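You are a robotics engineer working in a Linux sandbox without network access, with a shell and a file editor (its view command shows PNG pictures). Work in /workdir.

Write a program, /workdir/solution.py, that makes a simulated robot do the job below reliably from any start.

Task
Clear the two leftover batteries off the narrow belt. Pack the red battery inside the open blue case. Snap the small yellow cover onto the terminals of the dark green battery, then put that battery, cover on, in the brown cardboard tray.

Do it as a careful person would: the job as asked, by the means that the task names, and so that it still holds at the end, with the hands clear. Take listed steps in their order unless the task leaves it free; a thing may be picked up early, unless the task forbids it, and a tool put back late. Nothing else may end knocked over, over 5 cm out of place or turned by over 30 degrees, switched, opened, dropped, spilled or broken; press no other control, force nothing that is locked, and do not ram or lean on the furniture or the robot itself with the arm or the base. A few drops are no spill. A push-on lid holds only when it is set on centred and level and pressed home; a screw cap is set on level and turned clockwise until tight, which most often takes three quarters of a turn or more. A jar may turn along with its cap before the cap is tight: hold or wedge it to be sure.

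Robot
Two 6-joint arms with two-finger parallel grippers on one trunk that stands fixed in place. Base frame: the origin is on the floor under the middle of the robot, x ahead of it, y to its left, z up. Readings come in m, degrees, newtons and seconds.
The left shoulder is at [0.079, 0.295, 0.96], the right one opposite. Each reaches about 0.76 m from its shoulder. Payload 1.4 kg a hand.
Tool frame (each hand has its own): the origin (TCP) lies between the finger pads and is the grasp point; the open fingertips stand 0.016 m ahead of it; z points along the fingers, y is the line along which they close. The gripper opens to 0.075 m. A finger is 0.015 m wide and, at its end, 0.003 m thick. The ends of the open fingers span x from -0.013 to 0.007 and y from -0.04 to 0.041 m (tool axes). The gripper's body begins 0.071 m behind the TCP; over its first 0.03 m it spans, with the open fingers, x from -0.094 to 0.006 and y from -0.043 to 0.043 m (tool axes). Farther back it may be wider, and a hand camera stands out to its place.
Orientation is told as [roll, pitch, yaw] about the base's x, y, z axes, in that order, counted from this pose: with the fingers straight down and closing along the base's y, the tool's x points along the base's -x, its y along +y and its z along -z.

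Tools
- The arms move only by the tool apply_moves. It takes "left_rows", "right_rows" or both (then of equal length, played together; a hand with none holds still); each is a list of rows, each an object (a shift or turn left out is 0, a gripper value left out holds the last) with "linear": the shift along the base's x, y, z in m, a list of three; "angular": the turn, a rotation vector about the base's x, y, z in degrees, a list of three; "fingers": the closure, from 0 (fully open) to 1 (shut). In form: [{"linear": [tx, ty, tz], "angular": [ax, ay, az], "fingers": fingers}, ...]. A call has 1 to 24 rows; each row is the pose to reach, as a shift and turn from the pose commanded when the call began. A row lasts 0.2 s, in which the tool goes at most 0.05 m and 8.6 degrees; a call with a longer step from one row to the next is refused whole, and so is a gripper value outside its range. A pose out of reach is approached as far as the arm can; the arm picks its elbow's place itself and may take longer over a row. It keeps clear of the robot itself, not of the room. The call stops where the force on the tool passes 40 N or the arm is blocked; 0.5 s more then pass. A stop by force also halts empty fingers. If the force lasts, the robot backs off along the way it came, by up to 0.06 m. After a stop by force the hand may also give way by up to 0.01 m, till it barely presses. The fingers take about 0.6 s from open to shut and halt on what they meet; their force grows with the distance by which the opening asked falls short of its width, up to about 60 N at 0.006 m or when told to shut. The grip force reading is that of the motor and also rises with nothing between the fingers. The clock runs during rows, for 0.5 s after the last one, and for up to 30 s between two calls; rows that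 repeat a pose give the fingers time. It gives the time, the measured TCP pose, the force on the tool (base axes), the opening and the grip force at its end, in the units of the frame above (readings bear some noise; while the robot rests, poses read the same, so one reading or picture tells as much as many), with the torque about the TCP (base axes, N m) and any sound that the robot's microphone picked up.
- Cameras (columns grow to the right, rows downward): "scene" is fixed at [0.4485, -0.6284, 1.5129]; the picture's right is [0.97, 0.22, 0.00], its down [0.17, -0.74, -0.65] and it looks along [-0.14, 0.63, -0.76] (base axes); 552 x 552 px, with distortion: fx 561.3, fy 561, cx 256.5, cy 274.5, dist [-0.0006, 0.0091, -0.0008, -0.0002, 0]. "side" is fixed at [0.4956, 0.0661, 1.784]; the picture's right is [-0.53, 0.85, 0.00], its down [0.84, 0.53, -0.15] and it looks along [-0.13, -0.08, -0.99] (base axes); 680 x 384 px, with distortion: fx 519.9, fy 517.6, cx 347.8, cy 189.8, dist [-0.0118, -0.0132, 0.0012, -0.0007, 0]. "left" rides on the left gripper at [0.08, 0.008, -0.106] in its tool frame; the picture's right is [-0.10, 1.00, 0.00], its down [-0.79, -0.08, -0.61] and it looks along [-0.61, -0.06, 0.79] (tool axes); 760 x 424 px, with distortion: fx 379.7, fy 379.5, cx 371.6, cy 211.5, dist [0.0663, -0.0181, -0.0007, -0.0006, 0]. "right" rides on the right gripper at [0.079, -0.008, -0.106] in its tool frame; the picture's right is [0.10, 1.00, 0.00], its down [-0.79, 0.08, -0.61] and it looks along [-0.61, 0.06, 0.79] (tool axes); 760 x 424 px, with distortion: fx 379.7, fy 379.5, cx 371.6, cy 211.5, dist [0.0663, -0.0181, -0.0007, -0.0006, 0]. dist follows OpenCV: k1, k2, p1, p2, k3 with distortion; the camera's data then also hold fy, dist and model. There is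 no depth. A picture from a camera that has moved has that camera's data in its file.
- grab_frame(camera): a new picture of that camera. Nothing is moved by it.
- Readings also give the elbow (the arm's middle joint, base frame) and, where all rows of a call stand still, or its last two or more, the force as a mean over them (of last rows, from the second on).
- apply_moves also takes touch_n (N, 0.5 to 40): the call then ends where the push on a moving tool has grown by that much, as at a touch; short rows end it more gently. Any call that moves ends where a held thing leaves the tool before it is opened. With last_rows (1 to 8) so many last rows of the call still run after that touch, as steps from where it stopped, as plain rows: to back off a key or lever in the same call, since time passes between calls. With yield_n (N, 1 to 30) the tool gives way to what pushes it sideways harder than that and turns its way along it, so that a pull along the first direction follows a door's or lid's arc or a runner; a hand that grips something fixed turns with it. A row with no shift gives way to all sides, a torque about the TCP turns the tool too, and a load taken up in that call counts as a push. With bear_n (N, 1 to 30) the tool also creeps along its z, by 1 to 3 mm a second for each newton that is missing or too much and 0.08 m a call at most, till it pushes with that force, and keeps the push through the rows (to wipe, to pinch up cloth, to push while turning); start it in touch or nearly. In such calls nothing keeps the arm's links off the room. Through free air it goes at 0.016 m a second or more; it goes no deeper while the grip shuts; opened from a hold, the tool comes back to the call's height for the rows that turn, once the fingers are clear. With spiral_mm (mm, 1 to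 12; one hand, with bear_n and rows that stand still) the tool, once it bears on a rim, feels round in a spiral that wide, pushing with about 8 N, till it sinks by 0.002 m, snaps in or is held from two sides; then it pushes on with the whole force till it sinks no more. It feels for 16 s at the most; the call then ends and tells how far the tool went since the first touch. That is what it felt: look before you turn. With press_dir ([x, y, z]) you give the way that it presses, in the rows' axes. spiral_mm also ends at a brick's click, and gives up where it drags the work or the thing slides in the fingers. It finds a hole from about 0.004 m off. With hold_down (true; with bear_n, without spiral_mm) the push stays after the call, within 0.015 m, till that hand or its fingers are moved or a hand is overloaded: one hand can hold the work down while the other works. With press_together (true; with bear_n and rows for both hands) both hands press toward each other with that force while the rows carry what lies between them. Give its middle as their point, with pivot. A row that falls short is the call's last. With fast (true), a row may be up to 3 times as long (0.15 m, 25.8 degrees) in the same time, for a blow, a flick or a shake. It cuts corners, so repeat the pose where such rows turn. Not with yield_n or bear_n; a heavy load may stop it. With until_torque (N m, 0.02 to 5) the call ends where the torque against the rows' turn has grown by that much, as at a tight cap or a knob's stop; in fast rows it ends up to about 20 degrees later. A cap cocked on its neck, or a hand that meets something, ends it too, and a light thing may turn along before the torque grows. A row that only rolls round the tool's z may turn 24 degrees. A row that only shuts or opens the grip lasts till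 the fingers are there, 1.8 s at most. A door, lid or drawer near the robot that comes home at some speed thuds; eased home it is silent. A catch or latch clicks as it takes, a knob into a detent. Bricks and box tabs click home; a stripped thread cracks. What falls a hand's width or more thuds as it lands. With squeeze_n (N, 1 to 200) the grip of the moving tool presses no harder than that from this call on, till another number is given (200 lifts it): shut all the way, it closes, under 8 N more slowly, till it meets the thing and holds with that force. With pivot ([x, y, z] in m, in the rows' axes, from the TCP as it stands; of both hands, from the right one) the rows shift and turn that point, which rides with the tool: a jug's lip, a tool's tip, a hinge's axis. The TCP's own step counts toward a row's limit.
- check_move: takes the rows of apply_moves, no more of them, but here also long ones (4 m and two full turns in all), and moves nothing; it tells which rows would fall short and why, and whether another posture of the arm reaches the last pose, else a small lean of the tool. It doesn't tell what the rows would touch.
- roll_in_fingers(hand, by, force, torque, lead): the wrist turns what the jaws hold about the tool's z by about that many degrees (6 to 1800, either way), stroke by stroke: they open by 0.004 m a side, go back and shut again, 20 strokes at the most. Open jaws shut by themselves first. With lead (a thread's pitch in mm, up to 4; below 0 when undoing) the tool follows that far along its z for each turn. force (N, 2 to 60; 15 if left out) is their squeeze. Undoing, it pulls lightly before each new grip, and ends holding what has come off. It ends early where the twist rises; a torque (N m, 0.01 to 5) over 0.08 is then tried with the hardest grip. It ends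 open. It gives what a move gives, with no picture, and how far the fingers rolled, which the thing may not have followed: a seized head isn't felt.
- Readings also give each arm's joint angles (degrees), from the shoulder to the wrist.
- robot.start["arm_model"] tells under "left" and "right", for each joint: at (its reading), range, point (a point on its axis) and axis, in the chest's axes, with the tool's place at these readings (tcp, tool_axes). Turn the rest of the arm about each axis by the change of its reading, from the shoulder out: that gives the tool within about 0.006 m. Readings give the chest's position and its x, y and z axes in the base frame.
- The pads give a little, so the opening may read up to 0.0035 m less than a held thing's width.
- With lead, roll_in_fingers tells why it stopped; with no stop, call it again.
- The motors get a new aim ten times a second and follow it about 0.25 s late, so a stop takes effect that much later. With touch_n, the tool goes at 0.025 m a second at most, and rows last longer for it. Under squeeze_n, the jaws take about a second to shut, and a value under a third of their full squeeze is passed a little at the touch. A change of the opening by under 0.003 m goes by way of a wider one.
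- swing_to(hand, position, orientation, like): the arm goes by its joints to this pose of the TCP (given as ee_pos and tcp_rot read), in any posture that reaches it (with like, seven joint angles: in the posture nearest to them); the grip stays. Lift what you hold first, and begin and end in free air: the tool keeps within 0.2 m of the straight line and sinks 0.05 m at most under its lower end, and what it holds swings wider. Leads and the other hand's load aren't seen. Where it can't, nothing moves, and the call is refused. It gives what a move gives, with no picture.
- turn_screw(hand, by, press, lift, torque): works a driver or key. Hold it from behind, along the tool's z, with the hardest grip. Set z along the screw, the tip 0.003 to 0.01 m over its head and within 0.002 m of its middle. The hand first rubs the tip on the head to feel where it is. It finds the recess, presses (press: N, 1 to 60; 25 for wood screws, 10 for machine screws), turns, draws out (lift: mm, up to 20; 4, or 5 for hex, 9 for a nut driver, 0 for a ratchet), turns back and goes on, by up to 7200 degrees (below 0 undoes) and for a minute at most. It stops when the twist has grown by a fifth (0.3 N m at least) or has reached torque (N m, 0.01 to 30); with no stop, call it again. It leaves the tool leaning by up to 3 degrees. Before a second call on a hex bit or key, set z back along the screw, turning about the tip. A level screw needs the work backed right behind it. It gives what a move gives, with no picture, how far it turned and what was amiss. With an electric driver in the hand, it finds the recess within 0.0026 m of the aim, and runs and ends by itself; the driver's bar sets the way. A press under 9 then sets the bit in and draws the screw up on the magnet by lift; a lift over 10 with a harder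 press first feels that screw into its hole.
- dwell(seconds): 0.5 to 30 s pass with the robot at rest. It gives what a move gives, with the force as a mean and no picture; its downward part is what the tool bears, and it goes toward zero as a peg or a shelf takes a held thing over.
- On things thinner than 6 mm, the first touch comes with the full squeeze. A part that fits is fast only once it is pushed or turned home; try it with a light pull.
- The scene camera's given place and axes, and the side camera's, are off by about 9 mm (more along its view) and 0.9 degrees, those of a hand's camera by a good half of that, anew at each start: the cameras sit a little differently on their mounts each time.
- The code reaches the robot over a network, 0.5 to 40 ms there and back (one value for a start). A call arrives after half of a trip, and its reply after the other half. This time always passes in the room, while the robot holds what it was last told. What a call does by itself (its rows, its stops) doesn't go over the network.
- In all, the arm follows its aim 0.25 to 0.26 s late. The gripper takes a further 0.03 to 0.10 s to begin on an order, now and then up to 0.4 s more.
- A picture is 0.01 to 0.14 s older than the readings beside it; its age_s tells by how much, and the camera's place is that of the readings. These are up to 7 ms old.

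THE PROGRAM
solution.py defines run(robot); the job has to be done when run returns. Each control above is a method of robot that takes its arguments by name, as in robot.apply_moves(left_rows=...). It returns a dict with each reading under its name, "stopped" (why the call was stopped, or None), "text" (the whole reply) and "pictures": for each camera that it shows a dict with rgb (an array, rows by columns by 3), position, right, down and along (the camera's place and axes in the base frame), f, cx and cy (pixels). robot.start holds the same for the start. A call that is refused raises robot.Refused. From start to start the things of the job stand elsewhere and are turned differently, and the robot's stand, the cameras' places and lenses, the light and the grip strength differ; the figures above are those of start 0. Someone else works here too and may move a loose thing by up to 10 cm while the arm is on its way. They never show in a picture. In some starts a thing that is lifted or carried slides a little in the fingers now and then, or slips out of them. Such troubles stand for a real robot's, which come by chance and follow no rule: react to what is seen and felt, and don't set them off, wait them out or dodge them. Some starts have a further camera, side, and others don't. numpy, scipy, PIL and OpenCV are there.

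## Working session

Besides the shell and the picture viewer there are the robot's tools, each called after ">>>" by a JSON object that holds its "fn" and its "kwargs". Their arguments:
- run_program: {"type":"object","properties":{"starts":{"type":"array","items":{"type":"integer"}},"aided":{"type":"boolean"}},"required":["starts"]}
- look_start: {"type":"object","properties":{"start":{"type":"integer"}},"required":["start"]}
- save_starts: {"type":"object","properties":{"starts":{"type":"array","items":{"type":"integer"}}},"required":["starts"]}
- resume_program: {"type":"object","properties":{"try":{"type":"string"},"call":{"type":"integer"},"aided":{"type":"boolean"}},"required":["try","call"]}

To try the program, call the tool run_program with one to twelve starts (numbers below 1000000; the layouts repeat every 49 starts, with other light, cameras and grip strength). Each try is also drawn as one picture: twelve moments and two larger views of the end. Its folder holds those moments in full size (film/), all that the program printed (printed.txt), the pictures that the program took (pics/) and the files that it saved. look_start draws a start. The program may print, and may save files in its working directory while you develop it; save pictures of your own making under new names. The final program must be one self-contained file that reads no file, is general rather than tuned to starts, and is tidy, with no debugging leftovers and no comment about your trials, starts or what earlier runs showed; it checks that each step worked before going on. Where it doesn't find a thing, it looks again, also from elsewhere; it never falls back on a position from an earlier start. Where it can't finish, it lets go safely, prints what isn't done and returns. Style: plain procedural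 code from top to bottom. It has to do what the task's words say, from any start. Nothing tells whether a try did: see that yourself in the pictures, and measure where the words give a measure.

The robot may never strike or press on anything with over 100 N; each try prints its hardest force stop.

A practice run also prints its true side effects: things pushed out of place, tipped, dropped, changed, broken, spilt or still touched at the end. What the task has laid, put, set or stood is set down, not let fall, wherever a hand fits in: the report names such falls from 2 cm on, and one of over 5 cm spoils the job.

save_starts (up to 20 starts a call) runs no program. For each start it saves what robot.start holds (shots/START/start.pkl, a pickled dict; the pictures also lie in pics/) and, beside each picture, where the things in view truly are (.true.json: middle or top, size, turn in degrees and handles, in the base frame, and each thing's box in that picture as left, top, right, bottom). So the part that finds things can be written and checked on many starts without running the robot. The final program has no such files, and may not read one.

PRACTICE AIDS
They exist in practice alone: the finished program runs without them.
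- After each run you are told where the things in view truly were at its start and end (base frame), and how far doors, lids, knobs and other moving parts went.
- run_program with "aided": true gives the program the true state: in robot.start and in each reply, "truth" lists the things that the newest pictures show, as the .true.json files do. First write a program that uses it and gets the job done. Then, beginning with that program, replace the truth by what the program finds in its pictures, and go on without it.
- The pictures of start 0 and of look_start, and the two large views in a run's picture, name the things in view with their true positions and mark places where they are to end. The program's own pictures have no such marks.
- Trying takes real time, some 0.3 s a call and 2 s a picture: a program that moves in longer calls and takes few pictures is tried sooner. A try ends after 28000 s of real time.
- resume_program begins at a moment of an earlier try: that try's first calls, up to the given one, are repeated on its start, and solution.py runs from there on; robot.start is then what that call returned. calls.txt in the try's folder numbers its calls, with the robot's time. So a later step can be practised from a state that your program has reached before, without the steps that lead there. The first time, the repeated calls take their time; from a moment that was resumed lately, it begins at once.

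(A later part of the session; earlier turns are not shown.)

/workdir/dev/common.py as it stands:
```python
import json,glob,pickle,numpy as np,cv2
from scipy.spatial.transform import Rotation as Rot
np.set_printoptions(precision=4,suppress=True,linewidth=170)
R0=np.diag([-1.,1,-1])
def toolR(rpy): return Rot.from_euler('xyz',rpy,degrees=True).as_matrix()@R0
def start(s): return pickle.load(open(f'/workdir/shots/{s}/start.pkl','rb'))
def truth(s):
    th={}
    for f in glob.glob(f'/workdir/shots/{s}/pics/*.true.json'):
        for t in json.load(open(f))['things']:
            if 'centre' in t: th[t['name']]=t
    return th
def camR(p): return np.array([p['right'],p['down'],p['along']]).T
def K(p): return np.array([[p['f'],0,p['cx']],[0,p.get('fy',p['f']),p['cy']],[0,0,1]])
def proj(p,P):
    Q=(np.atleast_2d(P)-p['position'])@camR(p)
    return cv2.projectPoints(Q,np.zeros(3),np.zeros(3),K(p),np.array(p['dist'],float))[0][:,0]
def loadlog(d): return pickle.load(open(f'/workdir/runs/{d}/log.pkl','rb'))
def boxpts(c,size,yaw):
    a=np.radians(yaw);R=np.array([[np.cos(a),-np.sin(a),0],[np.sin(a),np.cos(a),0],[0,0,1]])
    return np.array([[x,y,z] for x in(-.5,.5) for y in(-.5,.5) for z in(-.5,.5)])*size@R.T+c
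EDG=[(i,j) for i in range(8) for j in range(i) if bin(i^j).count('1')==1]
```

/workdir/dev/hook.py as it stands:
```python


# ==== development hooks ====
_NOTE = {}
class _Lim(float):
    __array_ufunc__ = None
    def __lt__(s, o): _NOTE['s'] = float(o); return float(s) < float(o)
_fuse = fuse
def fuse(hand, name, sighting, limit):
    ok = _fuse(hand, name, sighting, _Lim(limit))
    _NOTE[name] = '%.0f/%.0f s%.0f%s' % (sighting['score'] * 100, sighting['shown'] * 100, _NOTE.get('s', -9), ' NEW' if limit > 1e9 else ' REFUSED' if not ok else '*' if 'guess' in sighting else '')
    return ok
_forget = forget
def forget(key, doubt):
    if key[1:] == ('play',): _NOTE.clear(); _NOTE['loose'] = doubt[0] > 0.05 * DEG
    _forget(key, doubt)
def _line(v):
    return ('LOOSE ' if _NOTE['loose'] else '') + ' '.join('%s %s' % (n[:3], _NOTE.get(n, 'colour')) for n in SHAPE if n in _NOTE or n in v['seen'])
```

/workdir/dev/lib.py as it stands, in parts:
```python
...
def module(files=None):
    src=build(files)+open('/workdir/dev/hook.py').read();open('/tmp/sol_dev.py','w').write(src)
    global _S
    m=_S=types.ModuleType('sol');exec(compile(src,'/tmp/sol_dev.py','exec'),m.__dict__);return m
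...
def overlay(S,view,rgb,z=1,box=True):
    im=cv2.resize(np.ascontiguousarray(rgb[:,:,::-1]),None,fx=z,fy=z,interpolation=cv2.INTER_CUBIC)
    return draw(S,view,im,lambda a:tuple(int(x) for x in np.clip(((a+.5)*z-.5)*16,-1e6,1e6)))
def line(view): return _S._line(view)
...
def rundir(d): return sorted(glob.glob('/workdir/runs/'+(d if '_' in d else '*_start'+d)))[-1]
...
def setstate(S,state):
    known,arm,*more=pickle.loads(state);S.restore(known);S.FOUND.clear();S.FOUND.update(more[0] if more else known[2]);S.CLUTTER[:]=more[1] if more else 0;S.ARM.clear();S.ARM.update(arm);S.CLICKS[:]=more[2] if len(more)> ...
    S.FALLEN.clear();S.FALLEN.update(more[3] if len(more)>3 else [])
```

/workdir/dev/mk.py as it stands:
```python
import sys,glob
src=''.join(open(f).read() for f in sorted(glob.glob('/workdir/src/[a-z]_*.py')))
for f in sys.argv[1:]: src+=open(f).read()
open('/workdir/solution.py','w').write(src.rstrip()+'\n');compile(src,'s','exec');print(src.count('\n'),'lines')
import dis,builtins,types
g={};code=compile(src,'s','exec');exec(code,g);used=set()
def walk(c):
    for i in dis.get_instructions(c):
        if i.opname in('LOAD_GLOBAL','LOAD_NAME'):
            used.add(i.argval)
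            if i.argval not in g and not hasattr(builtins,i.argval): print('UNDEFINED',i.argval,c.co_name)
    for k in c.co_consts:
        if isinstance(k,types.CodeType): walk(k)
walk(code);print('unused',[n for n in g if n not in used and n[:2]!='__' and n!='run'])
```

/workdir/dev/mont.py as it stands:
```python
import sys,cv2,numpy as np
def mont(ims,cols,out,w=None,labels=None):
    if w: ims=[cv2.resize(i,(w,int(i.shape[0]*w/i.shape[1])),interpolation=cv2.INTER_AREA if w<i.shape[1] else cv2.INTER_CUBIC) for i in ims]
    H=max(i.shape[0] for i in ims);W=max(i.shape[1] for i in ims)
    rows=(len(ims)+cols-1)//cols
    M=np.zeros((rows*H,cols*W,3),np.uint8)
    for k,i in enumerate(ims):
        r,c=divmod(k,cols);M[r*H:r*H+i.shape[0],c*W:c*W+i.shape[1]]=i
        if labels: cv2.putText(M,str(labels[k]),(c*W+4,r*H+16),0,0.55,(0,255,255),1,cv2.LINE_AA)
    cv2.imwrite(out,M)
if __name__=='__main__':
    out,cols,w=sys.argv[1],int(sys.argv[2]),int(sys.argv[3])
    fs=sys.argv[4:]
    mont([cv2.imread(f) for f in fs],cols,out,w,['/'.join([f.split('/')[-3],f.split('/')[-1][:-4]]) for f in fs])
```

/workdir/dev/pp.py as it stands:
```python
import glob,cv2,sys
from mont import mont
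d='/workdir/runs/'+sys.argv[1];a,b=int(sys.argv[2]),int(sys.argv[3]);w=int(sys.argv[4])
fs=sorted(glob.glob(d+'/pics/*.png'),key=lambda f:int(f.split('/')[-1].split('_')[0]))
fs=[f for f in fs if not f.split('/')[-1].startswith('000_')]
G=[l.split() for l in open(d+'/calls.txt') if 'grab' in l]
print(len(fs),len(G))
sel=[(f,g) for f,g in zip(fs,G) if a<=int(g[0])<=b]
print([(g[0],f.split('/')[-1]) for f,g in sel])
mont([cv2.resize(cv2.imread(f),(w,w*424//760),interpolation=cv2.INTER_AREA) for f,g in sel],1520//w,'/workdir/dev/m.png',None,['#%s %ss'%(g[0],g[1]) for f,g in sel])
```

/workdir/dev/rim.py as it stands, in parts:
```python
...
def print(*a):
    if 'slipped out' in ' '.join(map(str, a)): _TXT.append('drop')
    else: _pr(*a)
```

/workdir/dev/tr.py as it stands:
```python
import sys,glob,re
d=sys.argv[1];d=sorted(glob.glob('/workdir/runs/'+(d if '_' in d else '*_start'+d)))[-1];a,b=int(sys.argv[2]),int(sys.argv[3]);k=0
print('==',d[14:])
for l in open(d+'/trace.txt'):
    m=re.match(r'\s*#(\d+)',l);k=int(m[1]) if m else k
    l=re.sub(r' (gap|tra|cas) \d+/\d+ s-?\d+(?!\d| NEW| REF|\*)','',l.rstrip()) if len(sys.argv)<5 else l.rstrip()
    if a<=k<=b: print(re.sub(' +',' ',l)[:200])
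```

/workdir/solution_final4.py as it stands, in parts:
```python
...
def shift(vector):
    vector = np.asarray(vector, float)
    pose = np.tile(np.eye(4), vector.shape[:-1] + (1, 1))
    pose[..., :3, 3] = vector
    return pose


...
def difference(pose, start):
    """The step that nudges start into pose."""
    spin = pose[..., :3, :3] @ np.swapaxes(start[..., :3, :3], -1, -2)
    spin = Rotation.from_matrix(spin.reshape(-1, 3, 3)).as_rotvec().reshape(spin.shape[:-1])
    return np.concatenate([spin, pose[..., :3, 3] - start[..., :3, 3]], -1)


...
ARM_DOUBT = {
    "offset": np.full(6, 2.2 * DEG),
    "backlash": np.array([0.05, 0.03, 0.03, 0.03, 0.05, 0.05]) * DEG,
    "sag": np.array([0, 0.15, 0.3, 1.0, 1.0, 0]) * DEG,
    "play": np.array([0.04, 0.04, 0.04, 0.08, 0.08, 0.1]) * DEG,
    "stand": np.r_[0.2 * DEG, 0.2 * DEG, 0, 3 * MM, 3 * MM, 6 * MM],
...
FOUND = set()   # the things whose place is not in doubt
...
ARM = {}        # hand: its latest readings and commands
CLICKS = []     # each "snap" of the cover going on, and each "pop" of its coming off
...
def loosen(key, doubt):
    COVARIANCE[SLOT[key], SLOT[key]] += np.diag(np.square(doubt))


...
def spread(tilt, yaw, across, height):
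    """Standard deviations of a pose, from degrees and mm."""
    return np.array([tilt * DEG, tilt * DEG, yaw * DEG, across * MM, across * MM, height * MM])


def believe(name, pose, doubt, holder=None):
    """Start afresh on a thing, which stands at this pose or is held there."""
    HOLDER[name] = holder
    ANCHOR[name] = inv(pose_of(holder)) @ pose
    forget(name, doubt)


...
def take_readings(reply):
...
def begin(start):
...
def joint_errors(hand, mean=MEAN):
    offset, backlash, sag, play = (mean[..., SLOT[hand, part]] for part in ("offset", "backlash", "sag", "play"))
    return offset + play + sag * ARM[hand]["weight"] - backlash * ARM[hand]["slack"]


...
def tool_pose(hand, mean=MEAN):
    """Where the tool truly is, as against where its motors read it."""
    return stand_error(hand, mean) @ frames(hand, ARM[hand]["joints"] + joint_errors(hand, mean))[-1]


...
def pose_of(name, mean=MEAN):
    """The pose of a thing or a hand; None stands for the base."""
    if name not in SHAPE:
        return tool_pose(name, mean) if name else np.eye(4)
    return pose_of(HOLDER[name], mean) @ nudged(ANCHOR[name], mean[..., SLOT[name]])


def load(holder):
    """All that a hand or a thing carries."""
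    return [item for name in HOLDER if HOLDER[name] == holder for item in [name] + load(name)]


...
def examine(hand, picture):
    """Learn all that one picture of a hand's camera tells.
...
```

View /workdir/runs/054_start235499/film.png

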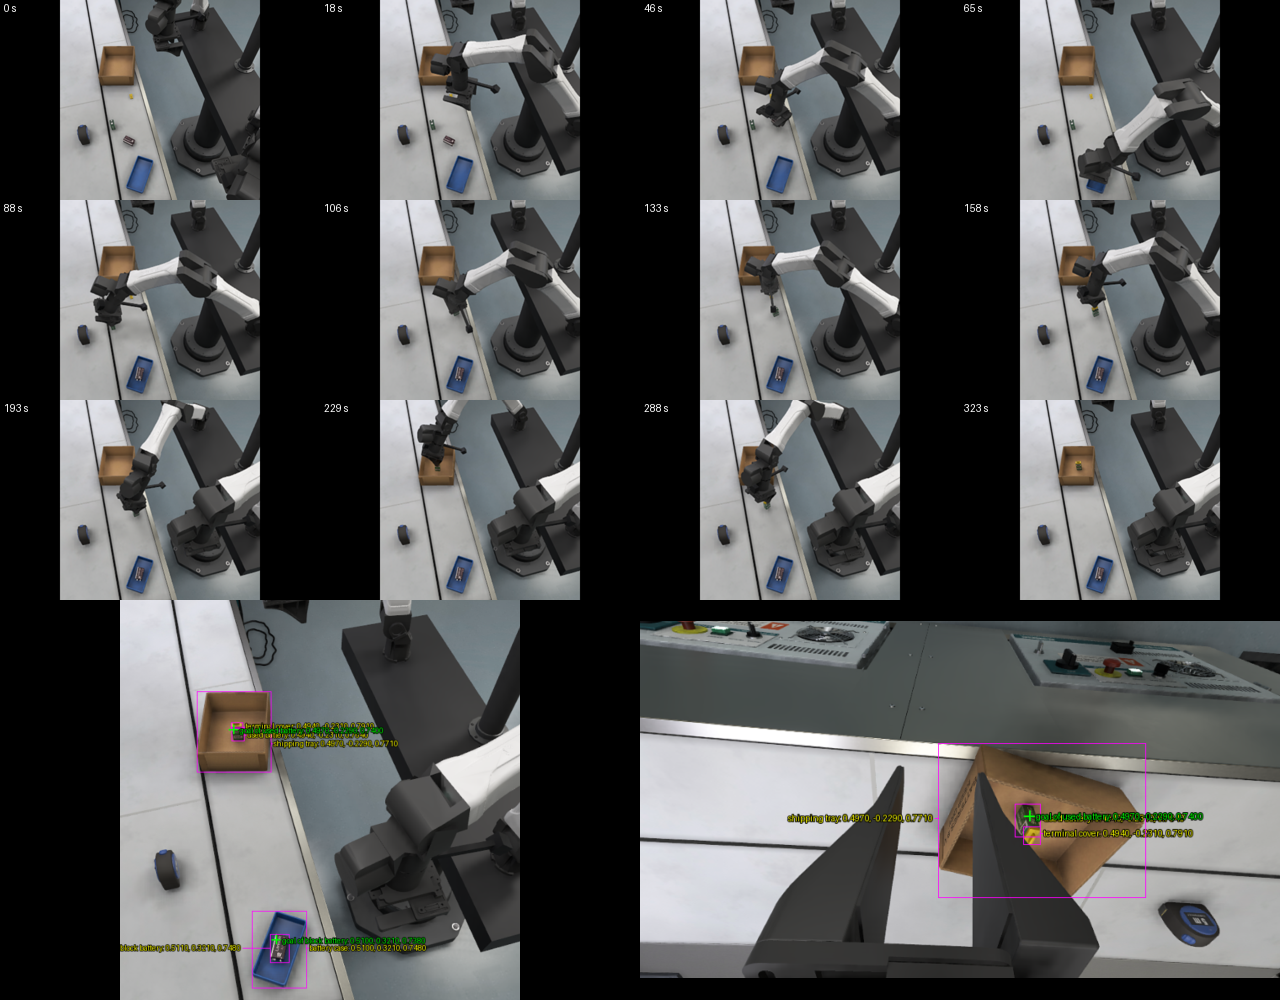

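```bash
cd /workdir/dev; python3 pp.py 054_start235499 134 177 506; sed -n 140,176p ../runs/054_start235499/calls.txt | tr '\n' ';'
```

```text
54 54
[('134', '158_left.png'), ('137', '162_right.png'), ('139', '164_right.png'), ('144', '170_right.png'), ('149', '176_right.png'), ('152', '179_right.png'), ('156', '183_right.png'), ('160', '188_right.png'), ('162', '190_right.png'), ('167', '196_right.png'), ('175', '204_right.png'), ('177', '207_right.png')]
140 193.2 s apply_moves;141 194.1 s apply_moves;142 195.2 s apply_moves;143 196.3 s apply_moves;144 196.3 s grab_frame;145 198.1 s dwell;146 199.6 s apply_moves;147 201.6 s apply_moves;148 205.0 s apply_moves;149 205.0 s grab_frame;150 207.3 s apply_moves;151 208.4 s apply_moves;152 208.4 s grab_frame;153 210.0 s apply_moves;154 210.9 s apply_moves;155 211.8 s apply_moves;156 211.8 s grab_frame;157 213.8 s apply_moves;158 214.8 s apply_moves;159 216.5 s apply_moves;160 216.5 s grab_frame;161 222.2 s apply_moves;162 222.2 s grab_frame;163 225.8 s apply_moves;164 226.7 s apply_moves;165 227.6 s apply_moves;166 228.7 s apply_moves;167 228.8 s grab_frame;168 230.2 s apply_moves;169 231.3 s apply_moves;170 232.2 s apply_moves;171 233.2 s dwell;172 234.6 s apply_moves;173 235.7 s apply_moves;174 237.0 s apply_moves;175 237.0 s grab_frame;176 243.3 s apply_moves;
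```

View /workdir/dev/m.png

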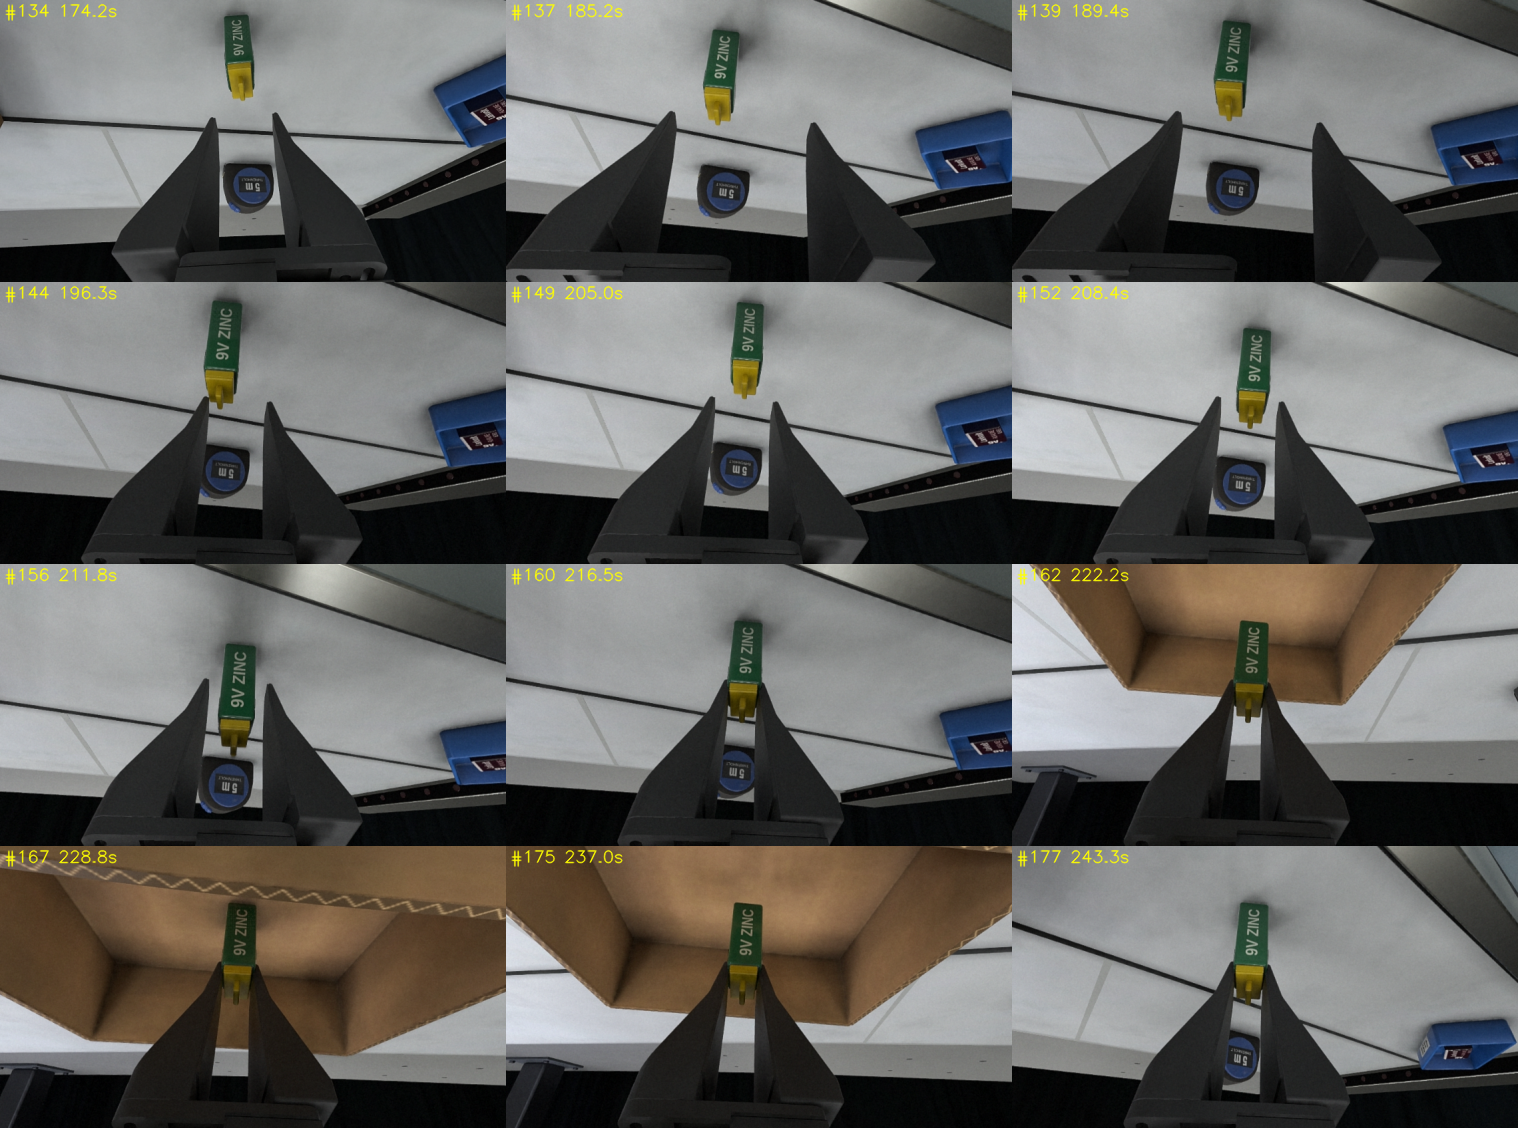

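```bash
cd /workdir/dev; python3 mk.py hook.py foot.py
```

```text
1632 lines
unused ['_N']
```

>>> {"fn": "run_program", "kwargs": {"starts": [235499,459864], "aided": true}}

```text
start 235499: the program ran to its end; ended at 207 s after 156 calls; force stops 0; side effects: none; picture: runs/055_start235499/film.png
truly, at the start (base frame, m): block battery middle [0.523, 0.174, 0.744], turned -133.0 degrees; blue battery case top [0.51, 0.321, 0.738], turned 57.0 degrees; used battery middle [0.578, 0.089, 0.759], turned -91.0 degrees; shipping tray top [0.497, -0.229, 0.74], turned -105.0 degrees; terminal cover middle [0.47, -0.05, 0.741], turned -90.0 degrees; shipping tray middle [0.497, -0.229, 0.771], turned -105.0 degrees; battery case middle [0.51, 0.321, 0.748], turned 57.0 degrees
truly, at the end (base frame, m): block battery middle [0.503, 0.308, 0.748], turned 146.0 degrees; blue battery case top [0.51, 0.321, 0.738], turned 57.0 degrees; used battery middle [0.499, -0.23, 0.764], turned 167.0 degrees; shipping tray top [0.497, -0.229, 0.74], turned -105.0 degrees; terminal cover middle [0.499, -0.23, 0.791], turned -13.0 degrees; battery case middle [0.51, 0.321, 0.748], turned 57.0 degrees; shipping tray middle [0.497, -0.229, 0.771], turned -105.0 degrees
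truly, parts that move: infeed mode selector turns from -35 (shut) to 35 (open) degrees: -35 at the start, -35 to -35 on the way, -35 at the end; infeed start button slides from 0 (shut) to 3 (open) mm: -0 at the start, -0 to -0 on the way, -0 at the end; infeed emergency stop slides from 0 (shut) to 6 (open) mm: 0 at the start, 0 to 0 on the way, 0 at the end
#10 survey:0 #42 red:2 #73 cap:2 #120 cap:1 #155 green:0 | calls 156 pics 33 cpu 36

start 459864: the program ran to its end; ended at 159 s after 119 calls; force stops 0; side effects: none; picture: runs/055_start459864/film.png
truly, at the start (base frame, m): block battery middle [0.52, 0.158, 0.744], turned -2.0 degrees; blue battery case top [0.512, 0.285, 0.738], turned 18.0 degrees; used battery middle [0.538, -0.042, 0.759], turned -163.0 degrees; shipping tray top [0.503, -0.412, 0.74], turned -84.0 degrees; terminal cover middle [0.47, -0.15, 0.741], turned -90.0 degrees; battery case middle [0.512, 0.285, 0.748], turned 18.0 degrees; shipping tray middle [0.503, -0.412, 0.771], turned -84.0 degrees
truly, at the end (base frame, m): block battery middle [0.51, 0.286, 0.748], turned -69.0 degrees; blue battery case top [0.512, 0.285, 0.738], turned 18.0 degrees; used battery middle [0.504, -0.413, 0.764], turned -165.0 degrees; shipping tray top [0.503, -0.412, 0.74], turned -84.0 degrees; terminal cover middle [0.504, -0.413, 0.791], turned -163.0 degrees; shipping tray middle [0.503, -0.412, 0.771], turned -84.0 degrees; battery case middle [0.512, 0.285, 0.748], turned 18.0 degrees
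truly, parts that move: infeed mode selector turns from -35 (shut) to 35 (open) degrees: -35 at the start, -35 to -35 on the way, -35 at the end; infeed start button slides from 0 (shut) to 3 (open) mm: -0 at the start, -0 to -0 on the way, -0 at the end; infeed emergency stop slides from 0 (shut) to 6 (open) mm: 0 at the start, 0 to 0 on the way, 0 at the end
#10 survey:0 #41 red:2 #87 cap:1 #118 green:0 | calls 119 pics 26 cpu 29
```

```bash
cd /workdir; cp solution_final4.py solution.py; cd dev; python3 tr.py 055_start235499 0 14 all; python3 tr.py 055_start235499 125 230 all | head -60
```

```text
== 055_start235499
 #0 l [ 6.6 3.3 10.3] gap 95/28 s-0 NEW gre 68/100 s-0 NEW red 75/100 s0 NEW
 #0 r [ 3. -0.9 1.7] tra 92/77 s0 NEW cas 97/100 s3 NEW gap 97/46 s0 cov 73/100 s0 NEW red 86/47 s0
 #3 r [-2.5 4. -3.8] cas 81/91 s2 NEW gap 100/30 s0 NEW cov 86/100 s7 NEW
 #5 r [-0.6 -2.4 0.8] tra 94/85 s1 NEW gap 100/22 s0 cov 84/100 s1
 #8 l [-10.6 -6.9 -11.5] cas 93/70 s2 gap 97/38 s1 cov 79/100 s19* red 71/94 s0 NEW
 #10 l [ 5.2 -2.6 -5.2] tra 63/27 s1 cas 99/28 s5 gap 97/46 s1 gre 75/100 s0 NEW red 82/93 s0
#10 survey -> upsets 0
#10 best_grip -> red 5.0 left w45 (0.529 0.167 0.756 h45 t15)
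#10 best_grip -> red 5.0 left w45 (0.529 0.167 0.756 h45 t15)
 #12 l [ 0.6 3.7 -0.3] cas 97/58 s1 gap 100/29 s1 gre 95/100 s1 red 92/100 s2
#12 best_grip -> red 4.5 left w45 (0.530 0.168 0.755 h46 t15)
== 055_start235499
#128 lower_to -> [-0.6 1.4 0.6] tilt 0.8 lag 0.7 Fz 2.3
 #129 r [-0.2 -0.5 -0.6] cas 72/73 s1 gap 100/54 s1 gre 85/99 s2 cov colour red 91/48 s0
#134 lower_to -> [-0.6 -0.6 -2.8] tilt 0.2 lag 0.3 Fz 0.9
 #135 r [0.2 0.4 0.2] cas 67/68 s0 gap 100/40 s0 gre 77/97 s1 cov colour red 44/44 s0
#137 grasp -> opening 16.4
 #139 r [ 0.1 -0.2 0. ] cas 68/73 s0 gap 100/51 s0 gre 92/44 s1 cov colour red 84/52 s0
#139 best_goal -> (0.503 -0.230 0.772 h-14 t25)
 #141 r [-0.4 1.1 0.4] tra 77/43 s2 gre 88/46 s1 cov colour
#141 best_goal -> (0.503 -0.231 0.774 h-13 t25)
#143 lower_to -> [-1.4 -0.7 0.2] tilt 0.3 lag 0.6 Fz 0.9
 #144 r [-0. -0.2 -0. ] tra 79/29 s0 gre 81/46 s0 cov colour
#146 lower_to -> [ 0.5 -0.2 0.7] tilt 0.3 lag 0.4 Fz 0.5
#151 touch_down -> [-0.5 -0.3 1.5] tilt 0.4 lag 1.4 Fz 3.9
 #155 r [-0.7 0.3 -0.3] tra 80/35 s0 gre 88/90 s3 cov colour
#155 deliver -> green left 0
```

```bash
cd /workdir/dev; python3 mk.py hook.py foot.py; cat ../runs/054_start235499/pics/162_right.json; cat rp.py
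```

```text
1632 lines
unused ['_N']
{"position": [0.3447, 0.0323, 0.8747], "right": [-0.3389, 0.9391, -0.0573], "down": [0.4135, 0.2034, 0.8874], "along": [0.8451, 0.277, -0.4573], "f": 379.7, "cx": 371.6, "cy": 211.5, "fy": 379.5, "dist": [0.0663, -0.0181, -0.0007, -0.0006, 0], "model": "radial", "age_s": 0.045}# offline replay of a logged run's pictures up to the first grasp: rp.py RUN [n...]
from lib import *
def replay(S,d,want=(),upto=999,quiet=False,seed=0):
    st,L=pickle.load(open(rundir(d)+'/log.pkl','rb'));P={k:p for k,c,p,_,_ in pictures(d)};ims={};out=[]
    S.MEAN[:]=0;S.COVARIANCE[:]=0;S.begin(st)
    if seed:
        rng=np.random.default_rng(seed*100+int(d.split('t')[-1]))
        for h in S.HANDS: S.MEAN[S.SLOT[h,'offset']]=rng.normal(0,np.radians(1.5),6)
    def ex(k,h,p):
        c0=S.tool_pose(h);v=S.examine(h,p);out.append(v)
        if not quiet: print(k,h[0],(S.difference(S.tool_pose(h),c0)[3:]*1e3).round(1),line(v))
        if k in want: ims[k]=overlay(S,v,p['rgb'])
    for h in S.HANDS: ex(h[0],h,st['pictures'][h])
    for k,(n,kw,r,_) in enumerate(L,1):
        if k>upto: break
        if n=='grab_frame': ex(str(k),kw['camera'],P[k]())
        else:
            S.take_readings(r)
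            if max(r['left_grasp_force'],r['right_grasp_force'])>20: break
    return ims,out
if __name__=='__main__':
    S=module();want=sys.argv[3:];ims,_=replay(S,sys.argv[1].split(":")[0],want,int(sys.argv[2]),seed=int((sys.argv[1]+":0").split(":")[1]))
    for h in S.HANDS: print(h,np.degrees(S.joint_errors(h)).round(1))
    print({n:S.pose_of(n)[:2,3].round(3).tolist() for n in S.ANCHOR})
    if want: mont([ims[w] for w in want],2,'m.png',None,want)
```

>>> {"fn": "run_program", "kwargs": {"starts": [235499]}}

```text
start 235499: the program ran to its end; ended at 229 s after 168 calls; force stops 0; side effects: none; picture: runs/056_start235499/film.png
truly, at the start (base frame, m): block battery middle [0.523, 0.174, 0.744], turned -133.0 degrees; blue battery case top [0.51, 0.321, 0.738], turned 57.0 degrees; used battery middle [0.578, 0.089, 0.759], turned -91.0 degrees; shipping tray top [0.497, -0.229, 0.74], turned -105.0 degrees; terminal cover middle [0.47, -0.05, 0.741], turned -90.0 degrees; shipping tray middle [0.497, -0.229, 0.771], turned -105.0 degrees; battery case middle [0.51, 0.321, 0.748], turned 57.0 degrees
truly, at the end (base frame, m): block battery middle [0.502, 0.307, 0.748], turned 144.0 degrees; blue battery case top [0.51, 0.321, 0.738], turned 57.0 degrees; used battery middle [0.5, -0.23, 0.764], turned 165.0 degrees; shipping tray top [0.497, -0.229, 0.74], turned -105.0 degrees; terminal cover middle [0.5, -0.23, 0.791], turned -13.0 degrees; shipping tray middle [0.497, -0.229, 0.771], turned -105.0 degrees; battery case middle [0.51, 0.321, 0.748], turned 57.0 degrees
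truly, parts that move: infeed mode selector turns from -35 (shut) to 35 (open) degrees: -35 at the start, -35 to -35 on the way, -35 at the end; infeed start button slides from 0 (shut) to 3 (open) mm: -0 at the start, -0 to -0 on the way, -0 at the end; infeed emergency stop slides from 0 (shut) to 6 (open) mm: 0 at the start, 0 to 0 on the way, 0 at the end
#12 Setback: the red battery is not where it was
#10 survey:1 #53 red:2 #84 cap:2 #132 cap:1 #167 green:0 | calls 168 pics 36 cpu 41
```

```bash
cd /workdir; cp solution_final4.py solution.py; cd dev; python3 tr.py 055_start235499 118 126 all; grep -n " r \[" ../runs/056_start235499/trace.txt | cut -c1-200
```

```text
== 055_start235499
 #120 l [ 0.1 -0.2 -0.4] cas 92/61 s0 gap 100/61 s0 gre 84/95 s1 cov colour red 67/54 s1
#120 cap -> left 1
#120 best_grip -> green 2.1 right w17 (0.473 0.059 0.772 h15 t25)
#120 best_grip -> green 2.1 right w17 (0.473 0.059 0.772 h15 t25)
 #123 r [-3.9 -0.3 3.2] cas 80/73 s3 gap 100/54 s3 gre 86/95 s7 cov colour red 92/54 s1
#123 best_grip -> green 1.4 right w17 (0.473 0.059 0.772 h15 t25)
2:   #0 r [ 3.  -0.9  1.7] tra 92/77 s0 NEW cas 97/100 s3 NEW gap 97/46 s0 cov 73/100 s0 NEW red 86/47 s0
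3:   #3 r [-3.1  3.9 -2.4] cas 85/91 s3 NEW gap 100/30 s0 NEW cov 84/100 s10 NEW
4:   #5 r [-0.5 -0.3 -0.2] tra 94/85 s1 NEW gap 95/24 s0 gre 62/78 s-2 NEW cov 87/100 s1
77:   #135 r [-8.   0.5  3. ] cas 72/84 s8 gap 100/39 s1 gre 86/98 s7 cov colour red 82/52 s0
80:   #141 r [-0.9  0.2 -1. ] cas 69/100 s3 gap 100/42 s0 gre 83/98 s3 cov colour red colour
82:   #147 r [0.4 0.1 0.5] gap 96/31 s0 gre 79/99 s1 cov colour red colour
84:   #151 r [-0.1 -0.1 -0.1] gap 100/38 s0 gre 95/50 s0 cov colour red colour
86:   #153 r [-0.1  0.4  0.5] LOOSE tra 83/41 s0 gre 92/59 s1 cov colour
89:   #156 r [0.1 0.1 0.1] tra 79/30 s0 gre 77/39 s0 cov colour
92:   #167 r [-0.5  0.3 -0.3] tra 81/37 s0 gre 87/95 s6 cov colour
```

```bash
cd /workdir/dev; cat lib.py | head -60; cat > rq.py <<'E'
# approximate offline replay of a clean run's pictures
from lib import *
import json
from numpy.linalg import inv
from scipy.spatial.transform import Rotation as R
S=module();st,_=pickle.load(open('/workdir/runs/056_start235499/log.pkl','rb'));S.begin(st)
D='/workdir/runs/054_start235499/pics/';rd={k:v for k,v in st.items() if k!='pictures'};ims={}
def ex(k,h,p):
    c0=S.tool_pose(h);v=S.examine(h,p);print(k,h[0],(S.difference(S.tool_pose(h),c0)[3:]*1e3).round(1),line(v),np.degrees(S.joint_errors(h)).round(1));ims[k]=overlay(S,v,p['rgb'])
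def pic(k,h,op=.075):
    f=D+'%03d_%s'%(k,h);p=json.load(open(f+'.json'));p['rgb']=cv2.imread(f+'.png')[...,::-1].copy()
    C=S.shift(p['position']);C[:3,:3]=R.from_matrix(np.transpose([p['right'],p['down'],p['along']])).as_matrix();T=C@inv(S.ARM[h]['mount'])
    rd.update({h+'_ee_pos':T[:3,3],h+'_tcp_rot':R.from_matrix((T@inv(S.FINGERS_DOWN))[:3,:3]).as_euler('xyz',degrees=True),h+'_opening':op});S.take_readings(rd);ex(k,h,p)
for h in S.HANDS: ex(h,h,st['pictures'][h])
S.FOUND.clear()
for h in S.HANDS: S.loosen((h,'offset'),S.ARM_DOUBT['offset'])
for k,h in[(4,'right'),(6,'right'),(10,'left'),(13,'left'),(15,'left'),(18,'left'),(24,'left')]: pic(k,h)
print({n:S.pose_of(n)[:2,3].round(3).tolist() for n in S.ANCHOR})
S.FOUND-={'red','green','cover'}
pic(64,'left',.0515);pic(105,'left',.0325);pic(107,'left',.0325)
S.CLICKS.append('snap');S.believe('cover',S.pose_of('green')@S.SEAT,S.SEAT_DOUBT,'green');pic(158,'left',.032)
print({n:S.pose_of(n)[:2,3].round(3).tolist() for n in S.ANCHOR})
for k,o in[(162,.075),(164,.075),(170,.0325),(176,.0325),(179,.0325),(183,.0325)]: pic(k,'right',o)
W=[int(a) for a in sys.argv[1:]]
if W: mont([ims[w] for w in W],2,'m.png',None,list(map(str,W)))
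E
OMP_NUM_THREADS=1 timeout 500 python3 rq.py 4 6 162 164
```

```text
import sys,types,glob,time
from common import *
from mont import mont
def build(files=None):
    return ''.join(open(f).read() for f in sorted(glob.glob('/workdir/src/[a-z]_*.py')) if files is None or f.split('/')[-1][0] in files)
def module(files=None):
    src=build(files)+open('/workdir/dev/hook.py').read();open('/tmp/sol_dev.py','w').write(src)
    global _S
    m=_S=types.ModuleType('sol');exec(compile(src,'/tmp/sol_dev.py','exec'),m.__dict__);return m
NAMES={'terminal cover':'cover','used battery':'green','block battery':'red','battery case':'case','shipping tray':'tray'}
def draw(S,view,im,P):
    for n in S.ANCHOR:
        T=S.expected(view['hand'],n)[0]
        if n!='gap' and T[2,3]>.03:
            for part in S.SHAPE[n]:
                h=cv2.convexHull(S.project(view,S.carried(T,part)).astype(np.float32))[:,0]
                cv2.polylines(im,[np.array([P(a) for a in h],np.int32)],True,(0,255,0) if n in view['seen'] else (255,0,255),1,cv2.LINE_AA,4)
    return im
def overlay(S,view,rgb,z=1,box=True):
    im=cv2.resize(np.ascontiguousarray(rgb[:,:,::-1]),None,fx=z,fy=z,interpolation=cv2.INTER_CUBIC)
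    return draw(S,view,im,lambda a:tuple(int(x) for x in np.clip(((a+.5)*z-.5)*16,-1e6,1e6)))
def line(view): return _S._line(view)
def zoom(S,view,rgb,n,r=None,out=300):
    if n not in S.ANCHOR: return None
    T=S.expected(view['hand'],n)[0];u=S.project(view,T[:3,3])
    if not(0<u[0]<760 and 0<u[1]<424) or T[2,3]<.04: return None
    r=r or (.02 if n=='cover' else .036)*380/T[2,3];z=out/2/r
    A=np.array([[z,0,out/2-z*u[0]],[0,z,out/2-z*u[1]]]);im=cv2.warpAffine(np.ascontiguousarray(rgb[:,:,::-1]),A,(out,out),flags=cv2.INTER_CUBIC)
    return draw(S,view,im,lambda a:tuple(int(x) for x in np.clip((A@np.r_[a,1])*16,-1e6,1e6)))
def rundir(d): return sorted(glob.glob('/workdir/runs/'+(d if '_' in d else '*_start'+d)))[-1]
def pictures(d):
    """yields (call number, camera, picture, reply, state) of a logged run"""
    d=rundir(d);st,L=pickle.load(open(d+'/log.pkl','rb'))
    fs=[f for f in sorted(glob.glob(d+'/pics/*.png'),key=lambda f:int(f.split('/')[-1].split('_')[0])) if not f.split('/')[-1].startswith('000_')]
    G=[(k+1,x) for k,x in enumerate(L) if x[0]=='grab_frame']
    fs=fs[len(fs)-len(G):]
    for f,(k,x) in zip(fs,G):
        c=x[1]['camera'];assert c in f
        yield k,c,(lambda f=f,x=x,c=c:dict(x[2]['pictures'][c],rgb=cv2.imread(f)[:,:,::-1].copy())),x[2],x[3]
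def setstate(S,state):
    known,arm,*more=pickle.loads(state);S.restore(known);S.FOUND.clear();S.FOUND.update(more[0] if more else known[2]);S.CLUTTER[:]=more[1] if more else 0;S.ARM.clear();S.ARM.update(arm);S.CLICKS[:]=more[2] if len(more)>2 else ['snap']*(S.HOLDER.get('cover')=='green')
    S.FALLEN.clear();S.FALLEN.update(more[3] if len(more)>3 else [])
left l [ 6.6  3.3 10.3] gap 95/28 s-0 NEW gre 68/100 s-0 NEW red 75/100 s0 NEW [ 0.1 -1.2 -1.4 -0.7 -0.7  0. ]
right r [ 3.  -0.9  1.7] tra 92/77 s0 NEW cas 97/100 s3 NEW gap 97/46 s0 cov 73/100 s0 NEW red 86/47 s0 [-0.7 -0.  -0.3 -0.   0.4  0.1]
4 r [-4.9  3.6  0.4] cas 84/100 s7 NEW gap 100/29 s0 NEW cov 85/100 s21 NEW [-0.4  0.6 -1.   1.3  2.1  0.4]
6 r [ 1.3 -0.2 -1.9] tra 92/85 s2 NEW gap 95/25 s0 cov 89/100 s1 [-0.2  0.3 -0.6  0.5  1.3 -0.2]
10 l [ -7.6  12.2 -10.1] LOOSE cas 89/69 s2 gap 100/36 s4 cov 77/100 s1 NEW red 79/94 s0 NEW [ 2.7 -1.5  0.9 -1.4 -1.1 -1.6]
13 l [-4.7 -8.4 -2.2] tra 66/41 s22 gap 98/50 s3 cov 81/68 s19 red 85/100 s2 [ 1.8 -0.7  0.  -1.2 -2.6 -2. ]
15 l [ 4.  -1.7 -3.2] tra 98/31 s3 cas 97/24 s4 gap 100/45 s0 gre 77/100 s0 NEW cov 81/100 s3 red 82/100 s1 [ 1.5  0.2 -0.2 -2.5 -2.6 -2.2]
18 l [1.1 0.6 1. ] cas 91/60 s3 gap 100/32 s0 gre 96/100 s3 [ 1.6  0.1 -0.3 -2.7 -2.5 -2.3]
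24 l [ 0.1  0.4 -0.2] tra 97/27 s1 cas 83/95 s2 gap 93/34 s0 gre 74/100 s1 cov 82/100 s2 [ 1.5 -0.5 -0.2 -2.7 -2.2 -2.1]
{'gap': [0.61, 0.0], 'green': [0.59, 0.098], 'red': [0.536, 0.182], 'tray': [0.511, -0.219], 'case': [0.521, 0.331], 'cover': [0.483, -0.04]}
64 l [ 1.1  1.3 -1. ] cas 92/74 s2 gap 93/51 s3 red 84/100 s0 NEW [ 1.8  0.1 -0.7 -2.7 -2.2 -2.1]
105 l [-3.1 -3.7 -1. ] tra 88/33 s2 gap 96/29 s6 cov 80/100 s1 NEW [ 1.4  0.3 -0.7 -2.8 -2.4 -1.7]
107 l [ 0.6 -0.5 -0.1] tra 81/50 s1 cov 90/100 s14 [ 1.4  0.8 -1.  -2.9 -2.5 -1.9]
158 l [ 0.3  0.8 -0.4] cas 95/59 s4 gap 100/61 s1 gre 83/96 s1 NEW cov colour red 94/58 s1 [ 1.3  0.7 -1.  -2.8 -2.1 -1.8]
{'gap': [0.613, 0.0], 'green': [0.482, 0.056], 'red': [0.525, 0.326], 'tray': [0.514, -0.222], 'case': [0.524, 0.328], 'cover': [0.482, 0.056]}
162 r [-11.1   7.7   0.7] cas 63/90 s23 gap 100/50 s1 gre colour cov colour red 61/60 s0 [-0.9  0.4 -2.6  2.2  1.2  0.2]
164 r [-2.4  2.2  1.2] cas 67/73 s11 gap 100/54 s1 gre colour cov colour red 54/60 s0 [-0.4  0.3 -2.9  2.6  1.2 -0.1]
170 r [ 5.2  2.3 -3.1] cas 70/66 s2 gap 100/56 s1 gre 83/88 s18* cov colour red 77/60 s0 [-0.8  1.1 -4.   2.4  1.1  0.3]
176 r [ 1.6  0.6 -1.4] cas 80/65 s1 gap 100/59 s0 gre 86/95 s6 cov colour red 85/66 s1 [-0.9  1.7 -4.7  2.4  1.1  0.6]
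179 r [ 0.5  0.1 -0.6] cas 68/65 s1 gap 100/55 s0 gre 86/91 s1 cov colour red 86/58 s1 [-1.   1.8 -5.   2.7  1.1  0.7]
183 r [-0.4 -0.5  0.2] cas 69/56 s0 gap 97/45 s0 gre 81/95 s2 cov colour red colour [-1.2  1.7 -4.3  2.   1.1  0.8]
```

View /workdir/dev/m.png

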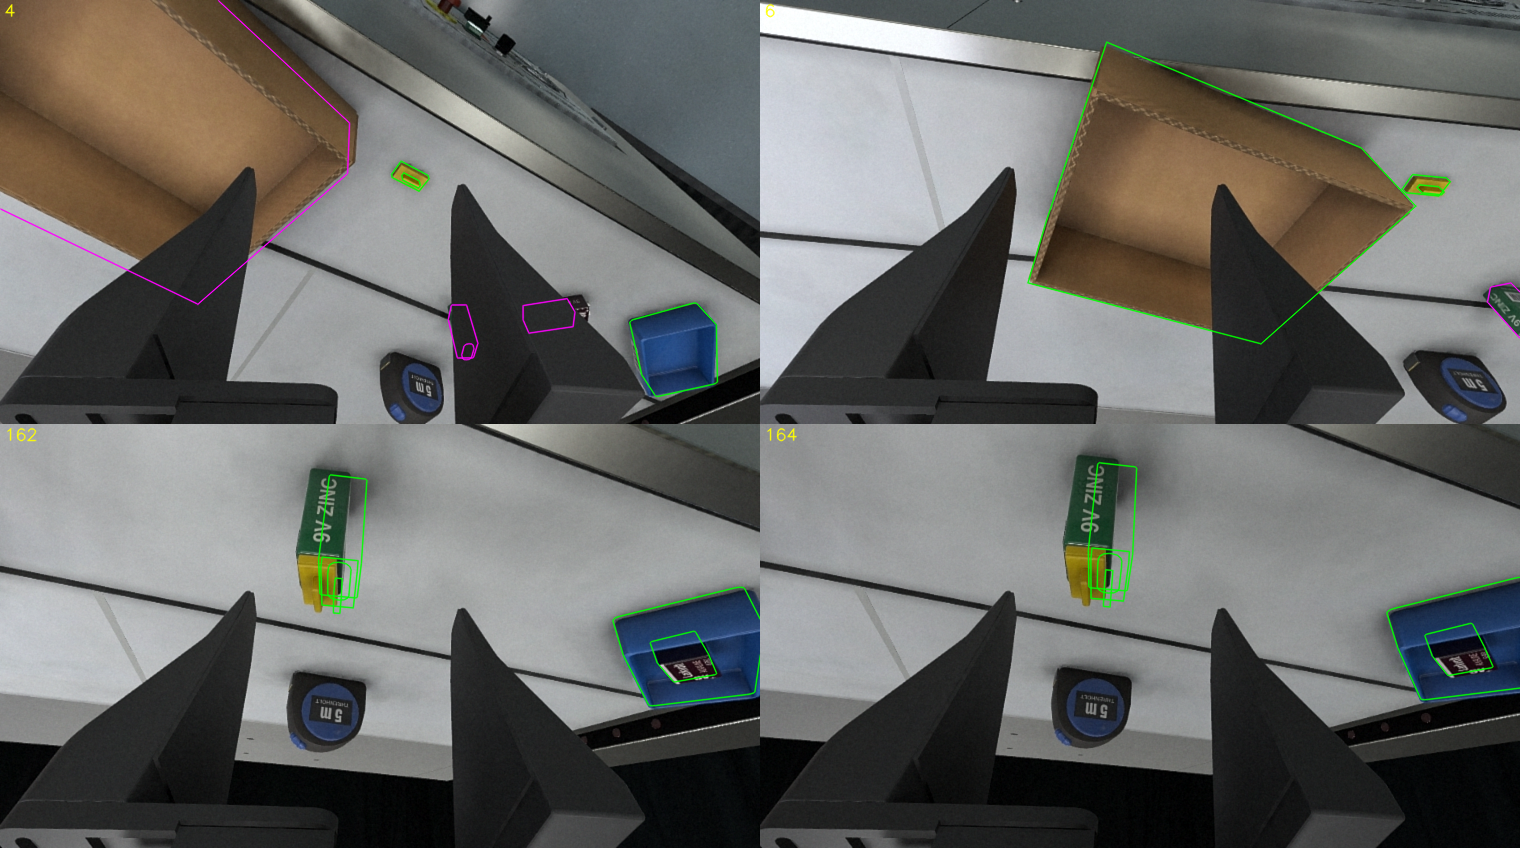

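```bash
cd /workdir; cat > solution.py <<'E'
def run(robot):
    s = robot.start
    print([s['right_' + k] for k in ('ee_pos', 'tcp_rot', 'ft_force')])
    r = robot.grab_frame(camera="right")
    print([(t.get('name'), t.get('centre')) for t in r['truth']])
E
```

```text
(no output)
```

>>> {"fn": "resume_program", "kwargs": {"try": "054_start235499", "call": 170, "aided": true}}

```text
start 235499: the program ran to its end; ended at 232 s after 1 calls; force stops 0; side effects: used battery is still touched; picture: runs/057_start235499/film.png
truly, at the start (base frame, m): block battery middle [0.523, 0.174, 0.744], turned -133.0 degrees; blue battery case top [0.51, 0.321, 0.738], turned 57.0 degrees; used battery middle [0.578, 0.089, 0.759], turned -91.0 degrees; shipping tray top [0.497, -0.229, 0.74], turned -105.0 degrees; terminal cover middle [0.47, -0.05, 0.741], turned -90.0 degrees; shipping tray middle [0.497, -0.229, 0.771], turned -105.0 degrees; battery case middle [0.51, 0.321, 0.748], turned 57.0 degrees
truly, at the end (base frame, m): block battery middle [0.511, 0.321, 0.748], turned 155.0 degrees; blue battery case top [0.51, 0.321, 0.738], turned 57.0 degrees; used battery middle [0.502, -0.226, 0.765], turned 166.0 degrees; shipping tray top [0.497, -0.229, 0.74], turned -105.0 degrees; terminal cover middle [0.5, -0.225, 0.792], turned -12.0 degrees; shipping tray middle [0.497, -0.229, 0.771], turned -105.0 degrees; battery case middle [0.51, 0.321, 0.748], turned 57.0 degrees; tape measure middle [0.7, 0.106, 0.768], turned -90.0 degrees; infeed main switch middle [0.377, -0.104, 0.387], turned to 90.0 degrees (shut 0.0, open 90.0)
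truly, parts that move: infeed mode selector turns from -35 (shut) to 35 (open) degrees: -35 at the start, -35 to -35 on the way, -35 at the end; infeed start button slides from 0 (shut) to 3 (open) mm: -0 at the start, -0 to -0 on the way, -0 at the end; infeed emergency stop slides from 0 (shut) to 6 (open) mm: 0 at the start, 0 to 0 on the way, 0 at the end; infeed main switch turns from 0 (shut) to 90 (open) degrees: 90 at the start, 90 to 90 on the way, 90 at the end
[[0.498, -0.2245, 0.7915], [-1.4, -25.4, -12.8], [-3.1, -2.0, 4.0]]
[('block battery', [0.511, 0.321, 0.748]), ('blue battery case', None), ('used battery', [0.502, -0.226, 0.765]), ('shipping tray', None), ('terminal cover', [0.5, -0.225, 0.792]), ('shipping tray', [0.497, -0.229, 0.771]), ('battery case', [0.51, 0.321, 0.748]), ('tape measure', [0.7, 0.106, 0.768]), ('infeed main switch', [0.377, -0.104, 0.387])]
```

```bash
cd /workdir; cp solution_final4.py solution.py; cd dev; cat >> rq.py <<'E'
S.ARM['right']['opening']=.0164;S.believe('green',S.pose_of('green'),S.spread(.6,1,1,.4),'right')
for k in(188,190,196,204,207):
    pic(k,'right',.0164);print('   green',S.pose_of('green')[:3,3].round(4),'tray',S.pose_of('tray')[:3,3].round(3))
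E
OMP_NUM_THREADS=1 timeout 500 python3 rq.py | tail -10; python3 - <<'E'
from lib import *
S=module()
for d in('055_start235499','056_start235499'):
    st,L=pickle.load(open(rundir(d)+'/log.pkl','rb'));setstate(S,[x for x in L if x[0]=='grab_frame'][-1][3])
    for h in S.HANDS: print(d,h,np.degrees(S.joint_errors(h)).round(1))
E
```

```text
188 r [-0.8 -0.8 -1. ] LOOSE cas 68/62 s0 gap 100/50 s1 gre 43/51 s1 red 75/54 s0 [-1.1  1.9 -4.3  2.2  1.2  0.8]
   green [0.4814 0.0513 0.7777] tray [ 0.513 -0.223  0.77 ]
190 r [-1.1  4.1 -1.4] LOOSE tra 66/35 s6 gre colour [-0.6  1.6 -3.9  1.9  1.7  0.3]
   green [ 0.5081 -0.22    0.8472] tray [ 0.513 -0.224  0.77 ]
196 r [ 2.2 -0.1  3.6] LOOSE tra 72/28 s3 gre 42/50 s0 cov colour [-0.7  1.  -3.7  1.7  1.5  0.1]
   green [ 0.5163 -0.2249  0.7812] tray [ 0.512 -0.225  0.77 ]
204 r [-2.1 -2.4 -2.3] tra 54/33 s1 gre 57/51 s0 cov colour [-0.8  1.2 -3.4  1.8  1.1  0.4]
   green [ 0.5122 -0.2282  0.8064] tray [ 0.512 -0.225  0.77 ]
207 r [ 0.4 -1.1 -0.3] LOOSE gap 100/46 s0 gre 43/52 s0 red 70/55 s0 [-1.1  1.2 -3.4  1.9  0.9  0.4]
   green [ 0.5034 -0.0083  0.7746] tray [ 0.512 -0.225  0.77 ]
055_start235499 left [ 0.7  0.4 -0.6 -3.2 -2.5 -1.7]
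055_start235499 right [-0.6  0.7  0.5 -1.3  0.7 -0.1]
056_start235499 left [ 0.1  0.1 -0.2 -3.3 -2.4 -1.5]
056_start235499 right [-1.   0.6  0.  -0.8  0.4  0. ]
```

```bash
cd /workdir/dev; python3 - <<'E'
import cv2
from mont import mont
D='/workdir/runs/054_start459864/pics/'
K=[58,63,75,80,86,91,110,120,137,151,171,243,262,267]
mont([cv2.resize(cv2.imread(D+'%03d_right.png'%k)[20:260,280:440],None,fx=1.35,fy=1.35,interpolation=cv2.INTER_CUBIC) for k in K],7,'m.png',None,list(map(str,K)))
E
```

```text
(no output)
```

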